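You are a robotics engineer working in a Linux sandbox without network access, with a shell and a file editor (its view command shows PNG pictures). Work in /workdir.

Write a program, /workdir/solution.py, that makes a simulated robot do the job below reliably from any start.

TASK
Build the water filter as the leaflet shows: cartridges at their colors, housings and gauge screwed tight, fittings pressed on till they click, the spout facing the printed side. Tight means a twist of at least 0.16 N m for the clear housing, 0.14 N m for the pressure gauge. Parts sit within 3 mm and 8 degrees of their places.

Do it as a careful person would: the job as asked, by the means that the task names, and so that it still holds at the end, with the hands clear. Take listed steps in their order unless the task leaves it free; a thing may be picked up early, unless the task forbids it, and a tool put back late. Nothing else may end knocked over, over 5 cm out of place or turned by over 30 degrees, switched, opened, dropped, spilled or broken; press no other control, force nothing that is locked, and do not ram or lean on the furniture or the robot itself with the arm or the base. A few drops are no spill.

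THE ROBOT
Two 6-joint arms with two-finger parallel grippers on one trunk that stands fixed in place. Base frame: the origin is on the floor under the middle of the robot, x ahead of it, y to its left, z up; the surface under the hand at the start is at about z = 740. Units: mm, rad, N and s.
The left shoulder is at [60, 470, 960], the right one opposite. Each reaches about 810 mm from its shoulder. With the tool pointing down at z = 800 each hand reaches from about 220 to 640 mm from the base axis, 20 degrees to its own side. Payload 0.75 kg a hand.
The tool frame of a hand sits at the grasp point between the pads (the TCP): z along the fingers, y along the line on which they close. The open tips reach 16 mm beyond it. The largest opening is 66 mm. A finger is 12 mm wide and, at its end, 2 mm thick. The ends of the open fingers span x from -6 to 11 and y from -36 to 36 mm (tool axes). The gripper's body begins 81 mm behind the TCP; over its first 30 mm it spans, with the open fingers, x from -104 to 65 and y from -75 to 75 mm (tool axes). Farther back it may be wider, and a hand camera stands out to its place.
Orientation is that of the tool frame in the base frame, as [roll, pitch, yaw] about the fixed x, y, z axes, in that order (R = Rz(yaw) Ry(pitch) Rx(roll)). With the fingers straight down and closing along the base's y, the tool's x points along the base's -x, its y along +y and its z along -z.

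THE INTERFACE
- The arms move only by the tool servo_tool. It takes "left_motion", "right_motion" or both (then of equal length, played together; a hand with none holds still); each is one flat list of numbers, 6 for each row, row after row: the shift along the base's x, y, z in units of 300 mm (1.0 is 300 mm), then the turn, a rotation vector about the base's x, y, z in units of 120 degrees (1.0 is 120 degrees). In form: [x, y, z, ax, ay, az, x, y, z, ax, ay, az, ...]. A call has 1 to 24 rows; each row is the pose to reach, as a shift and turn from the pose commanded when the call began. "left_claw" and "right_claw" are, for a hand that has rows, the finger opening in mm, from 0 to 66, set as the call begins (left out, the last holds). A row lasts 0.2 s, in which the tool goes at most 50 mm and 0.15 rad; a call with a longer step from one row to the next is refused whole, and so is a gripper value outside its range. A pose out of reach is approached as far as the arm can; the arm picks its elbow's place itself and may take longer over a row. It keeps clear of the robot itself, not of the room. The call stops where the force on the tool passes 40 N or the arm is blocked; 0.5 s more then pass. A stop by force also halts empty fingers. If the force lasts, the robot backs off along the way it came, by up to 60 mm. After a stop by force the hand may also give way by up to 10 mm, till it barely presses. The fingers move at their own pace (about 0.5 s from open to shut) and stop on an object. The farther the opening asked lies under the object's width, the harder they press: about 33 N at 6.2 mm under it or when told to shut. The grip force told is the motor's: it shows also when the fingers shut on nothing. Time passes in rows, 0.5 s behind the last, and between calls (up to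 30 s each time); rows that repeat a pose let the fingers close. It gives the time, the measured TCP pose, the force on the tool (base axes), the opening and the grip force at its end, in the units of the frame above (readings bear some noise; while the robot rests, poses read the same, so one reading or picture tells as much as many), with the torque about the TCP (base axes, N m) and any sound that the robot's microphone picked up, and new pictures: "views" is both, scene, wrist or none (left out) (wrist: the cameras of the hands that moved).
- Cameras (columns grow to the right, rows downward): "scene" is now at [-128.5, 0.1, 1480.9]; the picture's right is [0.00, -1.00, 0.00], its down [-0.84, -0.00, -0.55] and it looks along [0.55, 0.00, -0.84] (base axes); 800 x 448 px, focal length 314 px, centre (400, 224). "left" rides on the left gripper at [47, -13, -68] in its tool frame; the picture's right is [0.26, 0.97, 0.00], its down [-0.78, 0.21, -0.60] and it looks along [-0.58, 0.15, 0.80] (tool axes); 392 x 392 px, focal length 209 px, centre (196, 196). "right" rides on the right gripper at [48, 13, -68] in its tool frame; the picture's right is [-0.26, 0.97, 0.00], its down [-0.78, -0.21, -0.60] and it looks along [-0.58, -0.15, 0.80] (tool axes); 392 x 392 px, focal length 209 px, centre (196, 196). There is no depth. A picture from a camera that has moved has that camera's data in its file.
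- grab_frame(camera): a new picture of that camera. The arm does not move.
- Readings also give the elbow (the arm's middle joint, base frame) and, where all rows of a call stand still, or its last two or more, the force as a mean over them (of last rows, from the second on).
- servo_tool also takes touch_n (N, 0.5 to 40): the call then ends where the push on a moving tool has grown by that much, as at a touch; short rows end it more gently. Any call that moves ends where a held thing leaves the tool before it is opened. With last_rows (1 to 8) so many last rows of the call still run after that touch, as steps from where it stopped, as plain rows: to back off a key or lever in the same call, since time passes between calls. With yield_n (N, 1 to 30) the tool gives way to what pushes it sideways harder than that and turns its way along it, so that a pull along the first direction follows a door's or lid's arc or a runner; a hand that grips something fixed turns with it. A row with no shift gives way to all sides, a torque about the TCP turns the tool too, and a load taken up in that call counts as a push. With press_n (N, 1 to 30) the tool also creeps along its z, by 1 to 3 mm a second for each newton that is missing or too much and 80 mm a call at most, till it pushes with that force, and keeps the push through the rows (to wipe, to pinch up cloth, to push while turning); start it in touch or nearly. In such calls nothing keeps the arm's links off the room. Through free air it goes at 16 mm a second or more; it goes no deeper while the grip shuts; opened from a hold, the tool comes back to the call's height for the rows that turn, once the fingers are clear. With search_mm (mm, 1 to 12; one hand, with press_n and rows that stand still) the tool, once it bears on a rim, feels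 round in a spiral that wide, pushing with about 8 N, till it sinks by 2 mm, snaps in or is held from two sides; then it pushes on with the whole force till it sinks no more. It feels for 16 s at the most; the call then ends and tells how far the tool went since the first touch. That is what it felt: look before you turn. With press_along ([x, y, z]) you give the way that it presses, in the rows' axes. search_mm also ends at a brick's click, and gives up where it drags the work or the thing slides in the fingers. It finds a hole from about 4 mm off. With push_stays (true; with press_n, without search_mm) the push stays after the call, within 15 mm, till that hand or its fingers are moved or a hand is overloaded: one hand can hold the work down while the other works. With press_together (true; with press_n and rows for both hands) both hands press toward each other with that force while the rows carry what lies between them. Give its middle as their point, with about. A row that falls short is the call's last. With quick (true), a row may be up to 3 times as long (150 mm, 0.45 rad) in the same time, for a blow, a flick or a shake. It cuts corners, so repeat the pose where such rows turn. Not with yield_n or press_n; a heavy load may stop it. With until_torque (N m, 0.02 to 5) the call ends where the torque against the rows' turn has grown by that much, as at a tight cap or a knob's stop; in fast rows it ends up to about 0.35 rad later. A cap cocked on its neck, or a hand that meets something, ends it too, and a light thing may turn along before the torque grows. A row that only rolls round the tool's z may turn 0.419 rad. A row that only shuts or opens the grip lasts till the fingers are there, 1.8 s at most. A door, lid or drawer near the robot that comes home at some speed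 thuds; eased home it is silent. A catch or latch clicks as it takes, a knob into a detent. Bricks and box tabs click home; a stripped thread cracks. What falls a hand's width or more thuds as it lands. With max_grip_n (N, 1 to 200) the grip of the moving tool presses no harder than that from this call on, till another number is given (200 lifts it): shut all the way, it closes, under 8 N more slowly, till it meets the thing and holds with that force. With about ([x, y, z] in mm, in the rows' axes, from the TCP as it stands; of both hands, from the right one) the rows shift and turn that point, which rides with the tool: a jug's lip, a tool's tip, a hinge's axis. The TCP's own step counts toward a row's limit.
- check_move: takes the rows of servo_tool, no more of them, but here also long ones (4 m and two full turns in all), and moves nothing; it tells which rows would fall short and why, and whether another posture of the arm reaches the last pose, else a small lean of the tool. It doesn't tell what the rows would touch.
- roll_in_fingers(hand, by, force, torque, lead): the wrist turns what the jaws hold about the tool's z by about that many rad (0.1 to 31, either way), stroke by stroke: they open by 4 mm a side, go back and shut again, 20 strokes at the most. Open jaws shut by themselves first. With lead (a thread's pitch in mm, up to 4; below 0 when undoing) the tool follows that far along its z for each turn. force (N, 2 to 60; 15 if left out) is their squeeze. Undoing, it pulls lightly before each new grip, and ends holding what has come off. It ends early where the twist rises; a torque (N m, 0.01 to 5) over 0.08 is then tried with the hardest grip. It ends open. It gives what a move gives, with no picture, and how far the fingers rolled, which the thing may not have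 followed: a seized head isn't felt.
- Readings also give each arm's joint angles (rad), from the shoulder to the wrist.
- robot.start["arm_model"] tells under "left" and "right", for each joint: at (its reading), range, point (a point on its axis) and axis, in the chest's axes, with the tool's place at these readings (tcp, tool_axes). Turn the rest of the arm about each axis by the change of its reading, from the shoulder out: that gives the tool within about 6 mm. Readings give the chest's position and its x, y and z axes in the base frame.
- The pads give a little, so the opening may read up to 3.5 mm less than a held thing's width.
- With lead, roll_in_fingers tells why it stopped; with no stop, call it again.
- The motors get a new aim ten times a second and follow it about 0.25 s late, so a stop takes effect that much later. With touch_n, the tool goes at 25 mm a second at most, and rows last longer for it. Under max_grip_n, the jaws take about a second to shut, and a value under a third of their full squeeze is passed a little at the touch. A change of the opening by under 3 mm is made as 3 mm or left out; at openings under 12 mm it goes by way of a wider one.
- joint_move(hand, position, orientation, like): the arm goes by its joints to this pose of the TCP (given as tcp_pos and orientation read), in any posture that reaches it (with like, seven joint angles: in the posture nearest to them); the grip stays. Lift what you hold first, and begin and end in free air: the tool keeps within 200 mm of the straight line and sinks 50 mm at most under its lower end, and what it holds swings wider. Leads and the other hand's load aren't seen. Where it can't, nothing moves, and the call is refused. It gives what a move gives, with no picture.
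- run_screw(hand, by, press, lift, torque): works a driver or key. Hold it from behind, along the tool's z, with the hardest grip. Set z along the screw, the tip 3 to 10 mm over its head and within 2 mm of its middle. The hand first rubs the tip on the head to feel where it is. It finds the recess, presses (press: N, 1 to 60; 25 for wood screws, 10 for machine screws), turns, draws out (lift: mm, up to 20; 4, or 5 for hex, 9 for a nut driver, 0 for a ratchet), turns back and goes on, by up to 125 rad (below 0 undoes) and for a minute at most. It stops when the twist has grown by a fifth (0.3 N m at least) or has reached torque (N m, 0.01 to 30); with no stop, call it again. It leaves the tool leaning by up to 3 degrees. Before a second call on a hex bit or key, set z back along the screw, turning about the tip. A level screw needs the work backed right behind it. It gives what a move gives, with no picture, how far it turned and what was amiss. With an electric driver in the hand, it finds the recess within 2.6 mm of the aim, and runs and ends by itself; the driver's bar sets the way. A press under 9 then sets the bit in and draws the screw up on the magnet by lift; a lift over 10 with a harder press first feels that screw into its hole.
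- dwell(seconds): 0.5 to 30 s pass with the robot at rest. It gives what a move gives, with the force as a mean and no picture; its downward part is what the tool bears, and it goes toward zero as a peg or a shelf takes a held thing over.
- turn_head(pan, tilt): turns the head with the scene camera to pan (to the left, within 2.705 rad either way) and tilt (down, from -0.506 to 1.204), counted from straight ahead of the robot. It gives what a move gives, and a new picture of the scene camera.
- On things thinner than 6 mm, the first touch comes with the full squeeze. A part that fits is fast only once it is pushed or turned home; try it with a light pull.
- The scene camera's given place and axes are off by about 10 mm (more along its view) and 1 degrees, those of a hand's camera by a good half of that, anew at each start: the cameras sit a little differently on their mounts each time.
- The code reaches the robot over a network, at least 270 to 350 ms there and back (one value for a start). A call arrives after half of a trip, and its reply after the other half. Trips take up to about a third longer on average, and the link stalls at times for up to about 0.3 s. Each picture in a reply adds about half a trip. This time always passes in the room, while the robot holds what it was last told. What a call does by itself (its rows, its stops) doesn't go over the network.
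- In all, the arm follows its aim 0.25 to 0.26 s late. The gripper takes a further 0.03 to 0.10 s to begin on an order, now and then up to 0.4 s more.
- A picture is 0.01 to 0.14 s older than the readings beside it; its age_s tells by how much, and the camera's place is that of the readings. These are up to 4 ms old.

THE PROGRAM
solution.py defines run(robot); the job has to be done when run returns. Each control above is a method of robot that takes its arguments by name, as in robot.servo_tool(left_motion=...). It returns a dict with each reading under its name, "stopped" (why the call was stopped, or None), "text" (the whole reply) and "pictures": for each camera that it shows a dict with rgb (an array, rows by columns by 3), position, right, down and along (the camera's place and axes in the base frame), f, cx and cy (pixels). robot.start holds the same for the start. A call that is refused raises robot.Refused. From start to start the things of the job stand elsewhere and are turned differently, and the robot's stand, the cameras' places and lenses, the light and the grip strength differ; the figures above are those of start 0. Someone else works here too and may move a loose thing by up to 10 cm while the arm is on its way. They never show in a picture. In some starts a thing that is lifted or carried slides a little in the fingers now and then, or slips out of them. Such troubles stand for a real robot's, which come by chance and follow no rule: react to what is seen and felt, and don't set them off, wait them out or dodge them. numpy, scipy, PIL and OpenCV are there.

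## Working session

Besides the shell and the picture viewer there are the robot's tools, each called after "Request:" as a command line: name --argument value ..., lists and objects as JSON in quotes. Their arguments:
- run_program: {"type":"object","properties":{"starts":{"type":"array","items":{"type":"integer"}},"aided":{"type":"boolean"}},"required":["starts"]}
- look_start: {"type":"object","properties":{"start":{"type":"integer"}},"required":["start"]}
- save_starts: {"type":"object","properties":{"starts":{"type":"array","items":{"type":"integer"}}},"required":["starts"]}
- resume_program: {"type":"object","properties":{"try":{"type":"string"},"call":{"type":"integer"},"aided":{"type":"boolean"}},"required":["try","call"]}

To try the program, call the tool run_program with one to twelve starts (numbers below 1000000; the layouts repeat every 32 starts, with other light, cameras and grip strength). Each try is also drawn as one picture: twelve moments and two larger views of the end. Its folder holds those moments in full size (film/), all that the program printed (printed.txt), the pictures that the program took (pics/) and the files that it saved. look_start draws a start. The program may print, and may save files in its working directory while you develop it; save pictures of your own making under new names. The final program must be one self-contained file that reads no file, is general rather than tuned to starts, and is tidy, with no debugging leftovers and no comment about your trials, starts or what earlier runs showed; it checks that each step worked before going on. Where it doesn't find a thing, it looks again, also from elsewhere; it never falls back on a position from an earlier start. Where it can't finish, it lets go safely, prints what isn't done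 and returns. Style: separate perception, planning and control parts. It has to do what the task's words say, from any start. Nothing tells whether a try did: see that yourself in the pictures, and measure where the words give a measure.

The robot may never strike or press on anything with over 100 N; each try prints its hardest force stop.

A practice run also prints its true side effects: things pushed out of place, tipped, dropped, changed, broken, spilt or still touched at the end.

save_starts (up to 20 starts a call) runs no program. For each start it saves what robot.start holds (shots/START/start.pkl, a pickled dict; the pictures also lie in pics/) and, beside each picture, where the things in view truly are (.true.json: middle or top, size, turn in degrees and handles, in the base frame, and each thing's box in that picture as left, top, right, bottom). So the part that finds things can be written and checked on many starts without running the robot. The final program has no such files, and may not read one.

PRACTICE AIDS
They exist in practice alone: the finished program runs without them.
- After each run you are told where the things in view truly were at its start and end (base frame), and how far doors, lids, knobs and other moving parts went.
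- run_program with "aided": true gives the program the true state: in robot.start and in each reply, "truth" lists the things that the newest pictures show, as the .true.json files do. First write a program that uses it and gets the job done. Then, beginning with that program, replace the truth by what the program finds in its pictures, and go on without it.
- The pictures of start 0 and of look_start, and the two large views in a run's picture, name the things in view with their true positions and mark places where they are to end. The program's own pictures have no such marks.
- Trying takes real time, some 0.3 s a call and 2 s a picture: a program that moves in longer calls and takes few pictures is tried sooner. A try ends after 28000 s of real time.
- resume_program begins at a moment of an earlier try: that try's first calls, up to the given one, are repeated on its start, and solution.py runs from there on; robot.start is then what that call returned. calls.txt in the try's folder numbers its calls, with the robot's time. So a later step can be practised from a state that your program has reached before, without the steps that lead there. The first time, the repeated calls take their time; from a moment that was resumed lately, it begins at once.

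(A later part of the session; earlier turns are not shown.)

```bash
cd /workdir; ls; wc -l src/*.py
```

```text
__pycache__
adj.py
ba.py
ba2.py
basep.pkl
build.py
cal.pkl
cal2.pkl
cals.pkl
ctl.py
dbg.txt
dev.py
dv.py
ed.py
fake.py
fing.py
fit.py
fric.py
fric2.py
kin.py
kin2.py
lib0.py
mont.py
parts_ba.py
pics
runs
shots
solution.py
sp.py
src
start0
t1.py
t10.py
t11.py
t12.py
t13.py
t14.py
t15.py
t16.py
t17.py
t18.py
t19.py
t2.py
t20.py
t21.py
t22.py
t23.py
t24.py
t25.py
t3.py
t4.py
t5.py
t6.py
t7.py
t8.py
t9.py
tab.py
v
wf.py
x_exp.py
x_only.py
   119 src/00_geometry.py
   141 src/10_models.py
   151 src/12_parts.py
   309 src/20_view.py
    91 src/22_calibration.py
   218 src/24_world.py
   141 src/30_space.py
   317 src/32_planner.py
   261 src/40_control.py
   470 src/50_job.py
  2218 total
```

```bash
cd /workdir; cat src/50_job.py
```

```text
# ============================================================================================= job

PARKED = {hand: solve_arm(rot_z(side * 50 * DEG) @ pose(280, 0, 130) @ rot_y(np.pi)) for hand, side in zip(HANDS, (1, -1))}
SCREW_TORQUE = 0.36
# How deep a part has to be on before it is let go (mm), and how hard it is pushed to get there (N).
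ENGAGEMENT = {SEAL: (6, 4), CAP: (2, 4), GAUGE: (4.5, 8), HOUSING: (98, 6), **{kind: (10, 6) for kind in CARTRIDGES}}
SCREW_GRIPS = {GAUGE: (PLATE_TOP + 37, 52.0), HOUSING: (PLATE_TOP + 125, MAX_OPENING)}


@dataclass
class Load:
    """A part in a hand, with its pose in the tool frame."""
    arm: Arm
    thing: Thing
    grasp: Grasp
    held: np.ndarray

    @property
    def pose(self):
        return self.arm.tool @ self.held

    @property
    def mouth(self):
        return self.held[:3, 3]

    def tool_for(self, part_pose):
        return part_pose @ inverse(self.held)

    def is_held(self):
        return -0.25 * self.grasp.width - 2 < self.arm.width - self.grasp.width < 4 and self.arm.width > 2.5


class Job:
    """Surveys the table, brings the base within reach and works through the leaflet, checking each step."""

    def __init__(self, robot):
        self.link = Link(robot)
        self.world = World(robot.start)
        self.planner = Planner(self.world)
        self.arms = {hand: Arm(self.link, hand, self.world.calibration) for hand in HANDS}
        self.places = leaflet_steps()

    def run(self):
        try:
            self.persist(self.survey, 3)
            self.persist(self.position_base, 16)
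            for place in self.places:
                self.persist(lambda: self.advance(place), 14)
        except Mishap as mishap:
            print('Giving up:', mishap)
        self.recover()
        left = [str(place) for place in self.places if not place.done]
        print('Not done: ' + ', '.join(left) if left else 'The filter is built.')

    def persist(self, step, tries):
        """Repeats a step until it tells that its aim is reached."""
        self.planner.restlessness = 0.0
        for _ in range(tries):
            try:
                if step():
                    return
            except Mishap as mishap:
                print('Trying again:', mishap)
                self.planner.restlessness += 0.5
                self.recover()
        raise Mishap('too many tries')

    def recover(self):
        """Lets go, draws both hands back and parks them."""
        for arm in self.arms.values():
            try:
                if not self.is_parked(arm):
                    arm.relax()
                    arm.open(min(arm.width + 12, MAX_OPENING))
                    arm.line(backed(arm.tool, 30))
            except Mishap as mishap:
                print('Could not draw back:', mishap)
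            try:
                self.park(arm)
            except Mishap as mishap:
                print('Could not park:', mishap)

    # ---- getting about and looking

    def travel(self, arm, goal, opening=None, load=None):
        """Moves over everything to a posture, empty (setting the opening) or with a load."""
        if load is None:
            way = self.planner.route(arm.hand, arm.q, goal, self.planner.relief(), max(opening or 0, arm.width))
        else:
            way = self.planner.route(arm.hand, arm.q, goal, self.planner.relief(load.thing), arm.width,
                                     carry(load.held, load.thing.kind.skin))
        if way is None:
            raise Mishap('there is no free way')
        arm.follow(way, claw=opening)

    @staticmethod
    def is_parked(arm):
        return np.abs(arm.q - PARKED[arm.hand]).max() < 0.1

    def park(self, arm):
        if not self.is_parked(arm):
            self.travel(arm, PARKED[arm.hand])
            arm.resync()

    def use(self, hand):
        """The arm of this hand, once the other is out of its way."""
        self.park(self.arms[HANDS[hand == HANDS[0]]])
        return self.arms[hand]

    def look(self, arm):
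        return self.world.view(arm.photograph(), arm.hand)

    def look_from(self, hand, q):
        self.travel(self.use(hand), q, MAX_OPENING)
        return self.look(self.arms[hand])

    def look_at_base(self, arm):
        view = self.look(arm)
        if not self.world.find_base(view):
            raise Mishap('the base is not where it was')
        return view

    def overview(self):
        for arm in self.arms.values():
            self.park(arm)
        view = self.world.view(self.link.overview(), 'scene')
        self.world.find_base(view)
        self.world.review(view)

    def survey(self):
        """Finds furniture, base and parts, and calibrates both arms by looking at the base."""
        world = self.world
        for arm in self.arms.values():
            self.park(arm)
        overview = self.link.overview()
        world.find_furniture(world.view(overview, 'scene'))
        if not world.find_base(world.view(overview, 'scene')):
            raise Mishap('the base is not in sight')
        world.review(world.view(overview, 'scene'))
        readings = {hand: [] for hand in HANDS}
        for hand in HANDS:
            for q in self.planner.calibration_postures(hand, self.planner.relief(), 6):
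                self.travel(self.use(hand), q, MAX_OPENING)
                readings[hand].append(self.arms[hand].photograph())
        if min(world.calibrate(overview, readings).values()) < 4:
            raise Mishap('too few good views of the base')
        for thing in world.loose():
            thing.pose = None
        world.find_furniture(world.view(overview, 'scene'))
        world.review(world.view(overview, 'scene'))
        for hand in HANDS:
            for reading in readings[hand]:
                world.inspect(world.view(reading, hand))
        self.sweep(lambda: all(thing.pose is not None and thing.doubt < UNCONFIRMED for thing in world.parts))
        return True

    def sweep(self, enough):
        """Looks over the table with the hands' cameras until that is enough."""
        for side, (x, y) in product((1, -1), ((620, 380), (620, 110), (330, 110), (330, 380))):
            found = None if enough() else self.planner.overlook(np.array([x, side * y, TABLE_Z]))
            if found is not None:
                view = self.look_from(*found)
                self.world.inspect(view)
                self.world.discover(view, (x, side * y), 260)
                self.world.inspect(view)

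    # ---- picking and putting

    def plan(self, things, place, clearing):
        """The part that is easiest to move, and its move."""
        postures = {hand: arm.q for hand, arm in self.arms.items()}
        moves = [(thing, self.planner.transfer(thing, place, postures, clearing)) for thing in things]
        return min([item for item in moves if item[1] is not None], key=lambda item: item[1].cost, default=(None, None))

    def scout(self, thing, move):
        """Looks at a part from nearby."""
        world = self.world
        lookout = move and self.planner.lookout(move.hand, thing.pose @ move.turn @ move.grasp.tool, thing)
        found = self.planner.overlook(thing.spot[:3, 3], (230, 330)) if lookout is None else (move.hand, lookout)
        if found is None:
            return
        view = self.look_from(*found)
        if not (world.refine(view, thing, thing.doubt) or world.refine(view, thing, 60)):
            if thing.doubt >= UNCONFIRMED:
                world.refuted.append((thing.kind, thing.spot[:2, 3]))
            thing.pose = None
            raise Mishap(f'the {thing.kind.name} is not where it was')
        world.inspect(view)

    def close_on(self, arm, T, grasp):
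        """Goes in from hovering and grips."""
        arm.settle(raised(backed(T, HOVER), 4), PAD, 1.0, 4)
        arm.line(raised(T, 4), 6)
        if arm.glide(T, PAD) > 2.5:
            raise Mishap('the fingers met something')
        arm.settle(T, PAD, 0.9, 3)
        arm.grip(grasp.force)

    def pick(self, thing, move):
        arm, grasp, before = self.use(move.hand), move.grasp, thing.pose
        self.travel(arm, arm.posture(raised(backed(before @ move.turn @ grasp.tool, HOVER), 4)), grasp.opening)
        if not self.world.refine(self.look(arm), thing, 5) or (np.abs(between(before, thing.pose)) > np.repeat((12, 0.25), 3)).any():
            thing.doubt = UNCONFIRMED
            raise Mishap(f'the {thing.kind.name} is not where it was')
        T = thing.pose @ move.turn @ grasp.tool
        self.close_on(arm, T, grasp)
        off = between(arm.tool @ pose(*PAD), T @ pose(*PAD)) * (1, 0, 1, 0, 1, not thing.kind.round)
        load = Load(arm, thing, grasp, pose(*PAD) @ twist(off) @ pose(*-PAD) @ inverse(grasp.tool))
        if not load.is_held():
            thing.doubt = UNCONFIRMED
            raise Mishap(f'the fingers missed the {thing.kind.name}')
        return load

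    def check_load(self, load, view):
        """Measures how the part sits in the fingers now; False if it can't be made out there."""
        load.thing.pose = load.pose
        fit = self.world.measure_held(view, load.thing, load.arm.tool @ pose(*PAD))
        if fit is not None:
            load.thing.pose, load.held = fit.pose, inverse(load.arm.tool) @ fit.pose
        return fit is not None

    def put_down(self, load, target, rest):
        arm, thing = load.arm, load.thing
        self.travel(arm, arm.posture(raised(load.tool_for(target), 20)), load=load)
        self.check_load(load, self.look(arm))
        T = load.tool_for(target)
        arm.line(raised(T, 6), 5)
        arm.settle(raised(T, 6), PAD, 1.2, 4)
        arm.glide(raised(T, -2), PAD, 2.5, 3)
        spot = load.pose @ inverse(thing.kind.rests[rest])
        thing.pose, thing.rest, thing.doubt = on_table(*spot[:2, 3], heading(spot)) @ thing.kind.rests[rest], rest, 5.0
        self.let_go(arm, load.grasp.opening)

    @staticmethod
    def let_go(arm, opening):
        arm.relax()
        arm.open(opening)
        arm.line(backed(arm.tool, HOVER), 8)

    def shift(self, things, place, clearing=None, depth=2):
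        """Moves one of the parts one step toward its place, or else something that keeps the hands from them."""
        thing, move = self.plan(things, place, clearing)
        thing = thing or max(things, key=lambda thing: thing.doubt)
        if move is not None or thing.doubt >= UNCONFIRMED:
            self.scout(thing, move)
            thing, move = self.plan([thing], place, clearing)
        if move is None:
            for thing in things if depth else []:
                obstacle, base = self.planner.obstacle(thing), clearing.base if clearing else self.world.base.pose
                if obstacle is not None:
                    area = [(drum(170, 0, 1, 'mask'), thing.spot)] + (clearing.pieces if clearing else built(base, self.places))
                    return self.shift([obstacle], self.place_of(obstacle), Clearing(area, base), depth - 1)
            raise Mishap(f'no hand can take the {place.kind.name}')
        origin, rest = thing.pose @ move.turn, thing.rest
        load = self.pick(thing, move)
        try:
            if move.rest is None:
                self.insert(load, place, inverse(self.world.base.pose @ place.mount(place.release)) @ move.target)
            else:
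                self.put_down(load, move.target, move.rest)
        except Mishap:
            if load.is_held():
                self.put_down(load, origin, rest)
            elif thing.mount is None:
                thing.pose = None
            raise

    # ---- the base

    def position_base(self):
        """Drags the base to where the hands can work on it and makes room around it; tells whether all stands well."""
        self.overview()
        drags = ((way, blockers, self.planner.base_grasp(way, blockers)) for way, blockers in self.planner.base_drags(self.places))
        way, blockers, hold = next((drag for drag in drags if drag[2] is not None), ([self.world.base.pose], [], None))
        blockers += self.planner.hemmed_in(way[-1], self.places)
        if blockers:
            area = [(BASE.solids[0], T) for T in way] + built(way[-1], self.places)
            self.shift(blockers[:1], self.place_of(blockers[0]), Clearing(area, way[-1]))
        elif hold is not None:
            self.drag(way, *hold)
        return hold is None and not blockers

    def place_of(self, thing):
        return next(place for place in self.places if place.kind is thing.kind and place.part is None)

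    def drag(self, way, hand, grasp):
        world, arm = self.world, self.use(hand)
        self.travel(arm, arm.posture(raised(backed(world.base.pose @ grasp.tool, HOVER), 4)), MAX_OPENING)
        self.look_at_base(arm)
        if length(between(way[0], world.base.pose)[:2]) > 10:
            raise Mishap('the base is not where it was')
        self.close_on(arm, world.base.pose @ grasp.tool, grasp)
        held = inverse(arm.tool) @ world.base.pose
        if abs(arm.width - grasp.width) > 5:
            raise Mishap('the fingers missed the base')
        try:
            arm.haul([blend(A, B, share) @ inverse(held) for A, B in zip(way, way[1:]) for share in (0.5, 1)])
        finally:
            world.move_base(8, 5, arm.tool @ held)
        self.let_go(arm, MAX_OPENING)

    # ---- building

    def advance(self, place):
        """Does the next thing that the place needs; tells whether it is done."""
        if place.part is None:
            self.overview()
            self.sweep(lambda: self.world.loose(place.kind))
            if not self.world.loose(place.kind):
                self.world.refuted.clear()
                raise Mishap(f'no {place.kind.name} is in sight')
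            self.shift(self.world.loose(place.kind), place)
        elif place.fixing == 'press':
            self.press_with_fingertips(place)
        elif place.fixing == 'screw':
            self.screw(place)
        return place.done

    def opening_of(self, place, view=None):
        """The pose of a part that just meets its place; a cartridge that it goes over is measured first."""
        T = self.world.base.pose @ place.mount(place.entry)
        if place.kind in (CAP, HOUSING):
            under = next(other.part for other in self.places if other.xy == place.xy and other.kind in CARTRIDGES)
            if view is not None and place.kind is CAP:
                self.check_mounted(under, view, spread((0.3, 0.3, 0.3), (1, 1, 0.01)))
            T[:2, 3] = carry(under.pose, (0, 0, under.kind.height))[:2]
        return T

    def check_mounted(self, thing, view, covariance):
        fit = self.world.measure(view, thing, covariance, tries=4)
        if fit is not None:
            thing.pose, thing.mount = fit.pose, inverse(self.world.base.pose) @ fit.pose
        return fit is not None

    def insert(self, load, place, turn):
        """Brings the part onto its port or post and lets go of it."""
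        arm, thing, world = load.arm, load.thing, self.world
        depth, push = ENGAGEMENT.get(place.kind, (6, 9))
        self.travel(arm, arm.posture(raised(load.tool_for(self.opening_of(place) @ turn), 15)), load=load)
        for offset in ((0, 0), (0, 0), (0, 0), (1.5, 0), (-1.5, 0), (0, 1.5), (0, -1.5)):
            view = self.look_with(load)
            T = pose(*offset) @ load.tool_for(self.opening_of(place, view) @ turn)
            if length(arm.error(T, load.mouth)[:2]) > 12:
                self.travel(arm, arm.posture(raised(T, 15)), load=load)
                continue
            arm.line(raised(T, 12), 5)
            arm.settle(raised(T, 12), load.mouth, 1.5, 3)
            if arm.enter(T, load.mouth, 4, push) < 2:
                if place.kind is not CAP:
                    T = load.tool_for(world.base.pose @ place.mount(place.release) @ turn)
                    arm.glide(T, load.mouth, 5 if place.kind is HOUSING else 3, push)
                self.look_with(load)
                if load.pose[2, 3] < TABLE_Z + place.entry - depth:
                    break
            arm.line(raised(arm.tool, max(0, place.entry + TABLE_Z + 15 - load.pose[2, 3])), 6)
        else:
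            raise Mishap(f'the {place} does not go on')
        clicked = place.fixing == 'press' and self.press(arm, load.mouth, 30)
        place.part, thing.mount = thing, place.mount(PLATE_TOP if clicked else place.lodge)
        world.move_base(0, 0)
        self.let_go(arm, load.grasp.opening)
        self.verify(arm, place)
        place.done = clicked or not place.fixing

    def look_with(self, load):
        """Measures the base, and the part in the hand."""
        load.thing.pose = load.pose
        view = self.look_at_base(load.arm)
        if not load.is_held():
            raise Mishap(f'the {load.thing.kind.name} slipped away')
        self.check_load(load, view)
        return view

    def verify(self, arm, place):
        """Makes sure by sight that the part sits on its place."""
        thing, expected = place.part, place.part.mount
        view = self.look_at_base(arm)
        seen = self.check_mounted(thing, view, spread((0.6, 0.6, 2), (3, 3, 0.01 if thing.kind.round else 5)))
        error = between(expected, thing.mount)
        if not seen or length(error[:3]) > 2.5 or length(error[3:]) > 6 * DEG:
            raise Mishap(f'the {place} does not sit well')

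    def press(self, arm, point, most):
        """Pushes down ever harder until it clicks, or the hand slides. A leaning hand pushes a little along itself."""
        clicks, q, start = self.link.clicks, arm.q, arm.tool
        for force in np.arange(6, most + 1, 3):
            arm.send([arm.strain(q, force * np.r_[0.4 * start[:2, 2], -1], point)] * 2)
            if self.link.clicks > clicks or length(arm.error(start, point)[:3]) > 8:
                break
        return self.link.clicks > clicks

    def press_with_fingertips(self, place):
        thing, (tools, opening) = place.part, pushes_of(place.kind)
        found = self.planner.best_pose(thing.pose @ tools, opening, self.planner.relief(thing), lean_weight=3.0)
        if found is None:
            raise Mishap(f'no hand reaches the {place}')
        arm, relative = self.use(found[0]), inverse(self.world.base.pose) @ found[1]
        self.travel(arm, arm.posture(raised(backed(found[1], HOVER), 8)), opening)
        self.look_at_base(arm)
        T = self.world.base.pose @ relative
        arm.settle(raised(backed(T, HOVER), 8), FINGERTIP, 1.0, 4)
        arm.line(raised(T, 8), 6)
        arm.enter(T, FINGERTIP, 6, 4)
        arm.grip(200)
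        clicked = self.press(arm, FINGERTIP, 39)
        arm.relax()
        arm.open(opening)
        arm.line(raised(arm.tool, 4))
        arm.line(backed(arm.tool, HOVER), 8)
        if not clicked:
            raise Mishap(f'the {place} does not click')
        thing.mount[2, 3] = PLATE_TOP
        self.verify(arm, place)
        place.done = True

    def screw(self, place):
        """Turns the part on, stroke by stroke, until it is tight."""
        world, thing = self.world, place.part
        height, opening = SCREW_GRIPS[thing.kind]
        found = self.planner.screwing(carry(world.base.pose, (*place.xy, height)), opening, self.planner.relief(thing))
        if found is None:
            raise Mishap(f'no hand can turn the {place}')
        arm, first, last = self.use(found[0]), *found[1:]

        def stance(z, roll):
            return np.r_[arm.posture(pose(*carry(world.base.pose, (*place.xy, z))) @ rot_y(np.pi))[:5], roll]

        def bear_down(force):
            arm.send([arm.strain(stance(arm.tool[2, 3] - TABLE_Z, arm.q[5]), (0, 0, -force), TCP)])

        self.travel(arm, stance(height + HOVER, first), opening)
        self.look_at_base(arm)
        T = world.calibration.tool(arm.hand, stance(height, first))
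        arm.settle(raised(T, HOVER), TCP, 1.0, 4)
        arm.line(T, 6)
        for _ in range(int(5.5 * 2 * np.pi / (last - first)) + 2):
            arm.settle(T, TCP)
            arm.grip(20)
            if abs(arm.width - 2 * thing.kind.radius) > 5:
                raise Mishap(f'the fingers missed the {place}')
            while arm.q[5] < last - 0.1:
                bear_down(3)
                if not arm.roll(min(60 * DEG, last - arm.q[5]), 0.15, until_torque=0.15):
                    bear_down(8)
                    if self.tighten(arm):
                        thing.mount[2, 3] = PLATE_TOP
                        arm.open(opening)
                        arm.line(raised(T @ rot_z(arm.q[5] - first), HOVER), 8)
                        self.verify(arm, place)
                        place.done = True
                        return
            arm.relax()
            arm.open(opening)
            arm.roll(first - arm.command[5], 0.39)
        raise Mishap(f'the {place} does not get tight')

    @staticmethod
    def tighten(arm):
        """Raises the twist well over what counts as tight; False if the part just turns on."""
        start = arm.q[5]
        arm.grip(200)
        while arm.twisting() < SCREW_TORQUE and arm.q[5] < min(start + 20 * DEG, JOINT_HIGH[5] - 4 * DEG):
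            arm.roll((SCREW_TORQUE - arm.twisting()) / STIFFNESS[5] + 0.4 * DEG, 0.02)
        return arm.twisting() > 0.75 * SCREW_TORQUE


def run(robot):
    Job(robot).run()
```

```bash
cd /workdir; cat src/12_parts.py src/24_world.py
```

```text
def ring_solids(outer, inner, bottom, top, material, pieces=12):
    arcs = (np.arange(pieces)[:, None] + np.linspace(0, 1, 4)) * 2 * np.pi / pieces
    return [Solid(np.array([(r * np.cos(a), r * np.sin(a), z) for z in (bottom, top)
                            for r, angles in ((outer, arc), (inner, arc[[0, -1]])) for a in angles]), material)
            for arc in arcs]


HUB_TOP = 28.0


def spout_solids(hub, hub_ends, tube, material):
    arch = [(24 * (1 - np.cos(a)), 105.5 + 24 * np.sin(a)) for a in np.linspace(0, np.pi, 7)]
    line = [(0, hub_ends[1])] + arch + [(48, 96)]
    return [drum(hub, *hub_ends, material, 1)] + [rod(tube, a, b, material) for a, b in zip(line, line[1:])]


def lying(height, middle, pitch=0.0, roll=0.0):
    """A part on its side, its axis along x; the point at `middle` on its axis is `height` over the origin."""
    return pose(z=height) @ rot_y(np.pi / 2 + pitch) @ rot_z(np.pi / 2 + roll) @ pose(z=-middle)


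@dataclass(eq=False)
class Kind:
    """A sort of thing. Its frame has z up and its origin under its axis, as it sits in the filter."""
    name: str
    solids: list
    rests: list = field(default_factory=lambda: [np.eye(4)])
    round: bool = True
    least_share: float = 0.55
    gleam: list = None

    def look(self, rest):
        """The solids that show in a picture: of a mirror lying on the table only what reflects the room."""
        return self.gleam if self.gleam and rest else self.solids

    def least_score(self, rest):
        """How well the colours match at the least where the thing really is; a standing mirror looks like the table."""
        return 0.1 if self.gleam and not rest else 0.27

    @cached_property
    def vertices(self):
        return np.vstack([solid.vertices for solid in self.solids])

    @cached_property
    def skin(self):
        return surface_points(self.solids, 10)

    @cached_property
    def height(self):
        return self.vertices[:, 2].max()

    @cached_property
    def radius(self):
        return length(self.vertices[:, :2]).max()

    def alike(self, T, count=24):
        """All poses that put this sort of thing into the same space as T does."""
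        return T[..., None, :, :] @ rot_z(np.linspace(0, 2 * np.pi, count if self.round else 1, endpoint=False))

    def yaws(self, rest):
        """The turns on the table that look different."""
        if self.round and abs(rest[2, 2]) > 0.99:
            return np.zeros(1)
        extent = length(carry(rest, self.vertices)[:, :2]).max()
        return np.linspace(0, 2 * np.pi, 4 * int(2 + extent / 9), endpoint=False)


def cartridge(colour):
    return Kind(colour + ' cartridge', [drum(19.8, 0, 90, colour, 1), drum(7, 90, 90.05, 'mask', sharp=False)])


BASE = Kind('filter base', base_solids(), round=False)
SEAL = Kind('rubber seal', ring_solids(14.9, 6.9, 0, 9, 'black'))
CAP = Kind('blue cap', [drum(23.5, 0, 9, 'blue', 1), drum(11, 9, 17, 'blue')])
CARTRIDGES = [cartridge(colour) for colour in ('white', 'black', 'orange')]
RED_CAP = Kind('red port cap', [drum(10, 0, 19, 'red', 1.5)])
KNOB = Kind('green flow knob', [drum(15.8, 0, 22, 'green', 1.5)])
GAUGE = Kind('pressure gauge', [drum(8.5, 0, 18.5, 'brass'), drum(20, 18.5, 32.4, 'black', 1), drum(18, 32.4, 32.5, 'white')])
ELBOW = Kind('inlet elbow', [drum(10.6, 0, 29.7, 'grey', 0.7), rod(7, (0, 20.7), (23.4, 20.7), 'grey'),
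                             rod(5.5, (23.4, 20.7), (27.8, 20.7), 'blue')],
             [np.eye(4), lying(10.6, 15, roll=-9 * DEG), lying(10.6, 15, roll=189 * DEG)], round=False)
HOUSING = Kind('clear housing', ring_solids(28.8, 26.4, 0, 17.8, 'white')
               + [drum(28, 17.8, 108, 'clear', sharp=False), drum(28.8, 108, 130.8, 'white', 1.5)],
               [np.eye(4), lying(28.8, 65.4)])
SPOUT = Kind('spout', spout_solids(17, (0, HUB_TOP), 4.5, 'mirror'),
             [np.eye(4), lying(13, 62, 6.5 * DEG), lying(13, 62, 6.5 * DEG, np.pi)],
             round=False, least_share=0.4, gleam=spout_solids(16, (2, 25), 3.5, 'gleam'))
LEAFLET = Kind('leaflet', [box((0, 3), (-210, 210), zs, material, material != 'mask').moved(rot_y(28 * DEG))
                           for zs, material in (((0, 110), 'white'), ((110, 302), 'mask'))]
               + [box((8, 150), (-210, 210), (0, 3), 'mask', False)], round=False)
TABLE = Kind('table', [box((-360, 360), (-650, 650), (-1, 0), 'wood')], round=False)
PLATFORM = box((-300, 183), (-700, 700), (765, 833), 'mask', False)
PARTS = [CARTRIDGES[2], CARTRIDGES[0], *[HOUSING] * 3, CARTRIDGES[1], *[CAP] * 3, GAUGE, KNOB, RED_CAP, SPOUT, ELBOW,
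         *[SEAL] * 3]


@dataclass(eq=False)
class Thing:
    """One real thing and where it is believed to be; `mount` is its pose on the base once it sits there."""
    kind: Kind
    pose: np.ndarray = None
    rest: int = 0
    doubt: float = 0.0
    mount: np.ndarray = None

    @property
    def spot(self):
        """Its place on the table: the frame that its rest pose is given in."""
        return self.pose @ inverse(self.kind.rests[self.rest])

    @property
    def pieces(self):
        return [(solid, self.pose) for solid in self.kind.solids]


@dataclass(eq=False)
class Place:
    """Where a part belongs on the base, and how it is fixed there.

    The heights are those of its lower end: where it meets the base, where it is let go, where it lodges by itself.
    """
    kind: Kind
    xy: tuple
    entry: float
    release: float
    lodge: float
    fixing: str = ''
    yaw: float = 0.0
    part: Thing = None
    done: bool = False

    def mount(self, z):
        return pose(*self.xy, z) @ rot_z(self.yaw)

    def __str__(self):
        return self.kind.name + (f' of stage {POSTS.index(self.xy) + 1}' if self.xy in POSTS else '')


def leaflet_steps():
    """The places in the order of the leaflet."""
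    return ([Place(ELBOW, PORTS[0], PORT_TOP, 27, 27, 'press', np.pi),
             Place(RED_CAP, PORTS[2], PORT_TOP, 27, 27, 'press'),
             Place(KNOB, PORTS[3], PORT_TOP, 27, 27, 'press'),
             Place(GAUGE, PORTS[1], PORT_TOP, 32, 31, 'screw')]
            + [Place(SEAL, post, POST_TOP, 44, BOSS_TOP) for post in POSTS]
            + [Place(kind, post, POST_TOP, 51, 49) for post, kind in zip(POSTS, CARTRIDGES)]
            + [Place(CAP, post, 139, 135, 133.5) for post in POSTS]
            + [Place(HOUSING, post, 143, 37, 35.5, 'screw') for post in POSTS]
            + [Place(SPOUT, PORTS[4], PORT_TOP, 27, 27, 'press', -np.pi / 2)])


UNCONFIRMED = 25.0
WORK_AREA = (500, 50), 700
SLIPS = [(pivot, sag) for sag in (0, 6) for pivot in (0, 6, -6, 14, -14, 24, -24, 36, -36)]


class World:
    """What is known of the table and the things on it."""

    def __init__(self, start):
        self.calibration = Calibration(start)
        self.table = Thing(TABLE)
        self.leaflet = Thing(LEAFLET)
        self.base = Thing(BASE)
        self.parts = [Thing(kind) for kind in PARTS]
        self.refuted = []
        self.wood = {}

    def loose(self, kind=None):
        return [thing for thing in self.parts if thing.mount is None and thing.pose is not None and kind in (None, thing.kind)]

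    def missing(self):
        return [thing for thing in self.parts if thing.pose is None]

    def pieces(self, without=()):
        things = [self.base, self.leaflet, *self.parts]
        return [piece for thing in things if thing.pose is not None and thing not in without for piece in thing.pieces]

    def lies_on_table(self, points, margin):
        return (np.abs(carry(inverse(self.table.pose), points)[..., :2]) < TABLE.vertices.max(0)[:2] - margin).all(-1)

    def view(self, reading, camera):
        """The picture of a reading, with the camera's true pose and the table's colour in it."""
        picture, screens = reading['pictures'][camera], [(PLATFORM, np.eye(4))]
        if camera in HANDS:
            q = joint_reading(reading, camera)
            screens += [(solid, self.calibration.tool(camera, q)) for solid in finger_solids(reading[camera + '_gripper_width'])]
            view = View(picture, lambda: self.calibration.camera(camera, q), screens)
        else:
            view = View(picture, lambda: self.calibration.scene_camera(picture), screens)
        view.ignore(view.mask(screens, 2))
        top = self.table.pieces if self.table.pose is not None else [(box((350, 700), (-450, 450), (-1, 0), 'wood'), on_table(0, 0))]
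        bare = view.mask(top) & ~view.mask(screens + self.pieces(), 4)
        if bare.sum() > 15000 or camera not in self.wood:
            self.wood[camera] = np.median(view.colours[bare if bare.any() else view.cover > 0], 0)
        view.wood = self.wood[camera]
        return view

    # ---- furniture, base and calibration

    def find_furniture(self, view):
        """Finds the leaflet and the table in an overview."""
        flat = spread((40, 40, 0.1), (0.01, 0.01, 5))
        found = view.search(LEAFLET, (730, 50), 300, yaws=np.arange(-40, 41, 4) * DEG)
        self.leaflet.pose = view.fit(LEAFLET.solids, found[0][2], flat).pose
        _, spot = max((view.slide(TABLE, 0, on_table(610, 0, yaw), 50) for yaw in np.arange(-20, 21, 2) * DEG),
                      key=lambda item: item[0])
        self.table.pose = view.fit(TABLE.solids, spot, flat, self.leaflet.pieces + view.screens,
                                   reaches=(24, 16, 10, 5, 3)).pose

    def move_base(self, shift, turn, spot=None):
        """The base may have moved by about that much (mm, degrees), maybe to a known spot."""
        self.calibration.loosen_base(shift, turn, spot)
        self.base.pose = self.calibration.base
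        for thing in self.parts:
            if thing.mount is not None:
                thing.pose = self.base.pose @ thing.mount

    def observe_base(self, view, least_share, **options):
        fit = self.calibration.observe(view, BASE.solids, lambda: inverse(view.locate()) @ self.calibration.base,
                                       spread(0.3, 0.1), least_share, others=self.pieces([self.base]) + view.screens, **options)
        self.move_base(0, 0)
        return fit is not None

    def search_base(self, view, centre, radius, yaws=None):
        """The spot at which the base, with what is built on it, fits the picture best."""
        mounted = [solid.moved(thing.mount) for thing in self.parts if thing.mount is not None for solid in thing.kind.solids]
        built = Kind(BASE.name, BASE.solids + mounted, round=False)
        spots = [spot @ turn for _, _, spot in view.search(built, centre, radius, yaws=yaws)[:4]
                 for turn in [np.eye(4)] + [rot_z(np.pi)] * (yaws is None)]
        fits = [view.fit(built.solids, spot, spread((10, 10, 3), (1, 1, 4)), view.screens) for spot in spots]
        best = max(fits, key=lambda fit: fit.share, default=None)
        return None if best is None else on_table(*best.pose[:2, 3], heading(best.pose))

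    def find_base(self, view):
        """Measures the base where it is believed to be; failing that, searches the picture for it."""
        if self.base.pose is not None:
            self.move_base(1, 0.4)
            if self.observe_base(view, 0.7, tries=3):
                return True
        before = self.calibration.state.copy(), self.calibration.covariance.copy()
        spot = self.search_base(view, (450, 50) if self.base.pose is None else self.base.pose[:2, 3], 200)
        if spot is None:
            return False
        self.move_base(10, 4, spot)
        if self.observe_base(view, 0.6, tries=3):
            return True
        self.calibration.state, self.calibration.covariance = before
        self.move_base(0, 0)
        return False

    def calibrate(self, overview, readings):
        """Learns the errors of arms and cameras from an overview and each hand's pictures; tells how many were of use."""
        calibration, used = self.calibration, {}
        for rough in (True, False):
            calibration.forget()
            self.observe_base(self.view(overview, 'scene'), 0.6)
            for hand, series in readings.items():
                view = self.view(series[0], hand)
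                view.image = np.mean([self.view(reading, hand).image for reading in series], 0)
                calibration.observe(view, finger_solids(series[0][hand + '_gripper_width']),
                                    lambda: inverse(calibration.mount(hand)), spread(0.1, 0.15), 0.6,
                                    reaches=(20, 14, 10, 6, 4, 2.5), tries=12, enough=0.95)
            for hand, series in readings.items():
                used[hand] = 0
                for reading in series:
                    view = self.view(reading, hand)
                    found = view.search(BASE, self.base.pose[:2, 3], 50,
                                        yaws=heading(self.base.pose) + np.array([-5, 0, 5]) * DEG) if rough else []
                    used[hand] += self.observe_base(view, 0.78, start=found[0][2] if found else None, tries=8,
                                                    reaches=(14, 10, 6, 4, 2.5) if rough else (5, 3, 2))
        return used

    # ---- parts

    def may_lie(self, kind, point):
        """Whether such a part may be at this point: on the table, within reach, not under the leaflet, not disproved."""
        x, y, _ = carry(inverse(self.leaflet.pose), point)
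        return (self.lies_on_table(point, 5) and (x < 15 or abs(y) > 205)
                and min(length(point[:2] - shoulder[:2, 3]) for shoulder in SHOULDER.values()) < 790
                and not any(kind is other and length(point[:2] - xy) < 25 for other, xy in self.refuted))

    def discover(self, view, centre, radius):
        """Looks for the parts whose places are not known, among the pixels that nothing else explains."""
        cover, found = view.cover.copy(), {}
        view.ignore(view.mask(self.pieces(), 1))
        for least, thing in product((0.62, 0.45, 0.33), self.missing()):
            kind = thing.kind
            if thing.pose is not None:
                continue
            if kind not in found:
                found[kind] = [(rest, spot) for _, rest, spot in
                               view.search(kind, centre, radius, allowed=lambda point: self.may_lie(kind, point))]
            ranked = [(*view.slide(kind, rest, spot, 1), rest) for rest, spot in found[kind][:8]]
            score, spot, rest = max(ranked, key=lambda item: item[0], default=(0, None, 0))
            if score > least:
                thing.pose, thing.rest, thing.doubt = spot @ kind.rests[rest], rest, UNCONFIRMED
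                view.ignore(view.mask(thing.pieces, 1))
                del found[kind]
        view.restore(cover)

    def exposure(self, view, thing):
        """The share of the thing that the view should show."""
        points = carry(thing.pose, thing.kind.vertices[::7] * 0.9 + 0.1 * thing.kind.vertices.mean(0))
        pieces = [(solid, view.local(T)) for solid, T in thing.pieces + view.screens + self.pieces([thing])]
        pixels = view.pixel(points)
        return np.mean(view.contains(pixels, 3) & (view.first_hits(pieces, pixels) < len(thing.pieces)))

    def review(self, view):
        """Checks in an overview that the loose parts are still in their places, and looks for those that are not."""
        gone = [thing for thing in self.loose() if self.exposure(view, thing) > 0.8
                and view.slide(thing.kind, thing.rest, thing.spot, 4)[0] < thing.kind.least_score(thing.rest)]
        for thing in gone:
            thing.pose = None
        self.discover(view, *WORK_AREA)

    def inspect(self, view, reach=380):
        """Measures the loose parts that a hand's camera sees well and that are not known as exactly yet."""
        for thing in self.loose():
            distance = length(view.camera[:3, 3] - thing.pose[:3, 3])
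            if distance < min(reach, 120 * thing.doubt) and self.exposure(view, thing) > 0.8:
                if not self.refine(view, thing, thing.doubt) and thing.doubt >= UNCONFIRMED:
                    thing.pose = None

    def refine(self, view, thing, radius):
        """Finds the thing near where it is believed to be and measures it by its outline. Gives the fit or None."""
        kind, others, cover = thing.kind, self.pieces([thing]), view.cover.copy()
        view.ignore(view.mask([(solid, T) for solid, T in others
                               if length(carry(T, solid.vertices.mean(0))[:2] - thing.spot[:2, 3]) > 10], 1))
        if radius >= UNCONFIRMED:
            found = view.search(kind, thing.spot[:2, 3], radius)[:4]
        else:
            score, spot = view.slide(kind, thing.rest, thing.spot, 4)
            found = [(score, thing.rest, spot), (score, thing.rest, thing.spot)]
        view.restore(cover)
        fits = []
        for score, rest, spot in found:
            if score > max(kind.least_score(rest), found[0][0] - 0.12):
                resting = kind.rests[rest]
                turns = len(kind.yaws(resting)) > 1
                fit = view.fit([solid.moved(resting) for solid in kind.look(rest)], spot,
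                               spread((5, 5, 0.3), (0.3, 0.3, 12 if turns else 0.01)), others + view.screens, tries=2)
                fits.append((fit.share + score, fit, rest))
        _, fit, rest = max(fits, key=lambda item: item[0], default=(0, None, 0))
        if fit is None or fit.share < kind.least_share or fit.points < 12:
            return None
        thing.pose, thing.rest = on_table(*fit.pose[:2, 3], heading(fit.pose)) @ kind.rests[rest], rest
        thing.doubt = length(view.camera[:3, 3] - fit.pose[:3, 3]) / 150
        return fit

    def measure(self, view, thing, covariance, **options):
        """The pose of a part that is held or on the base, by its outline; None if it is not about where expected."""
        fit = view.fit(thing.kind.solids, thing.pose, covariance, self.pieces([thing]) + view.screens, **options)
        return fit if fit.share >= thing.kind.least_share and fit.points >= 12 else None

    def measure_held(self, view, thing, pads):
        """The pose of a part that may have slid or pivoted between the pads; None if it is not there."""
        held, others, best = inverse(pads) @ thing.pose, self.pieces([thing]) + view.screens, None
        covariance = covariance_at(held, spread((2, 0.3, 2.5), (0.7, 4, 2)))
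        for pivot, sag in SLIPS:
            expected = raised(pads, -sag) @ rot_y(pivot * DEG) @ held
            fit = view.fit(thing.kind.solids, expected, covariance, others, reaches=(12, 8, 5, 3, 2.5))
            if fit.points >= 12 and (best is None or fit.share > best.share + 0.04):
                best = fit
            if best is not None and best.share >= thing.kind.least_share + 0.33:
                break
        return best if best is not None and best.share >= thing.kind.least_share else None
```

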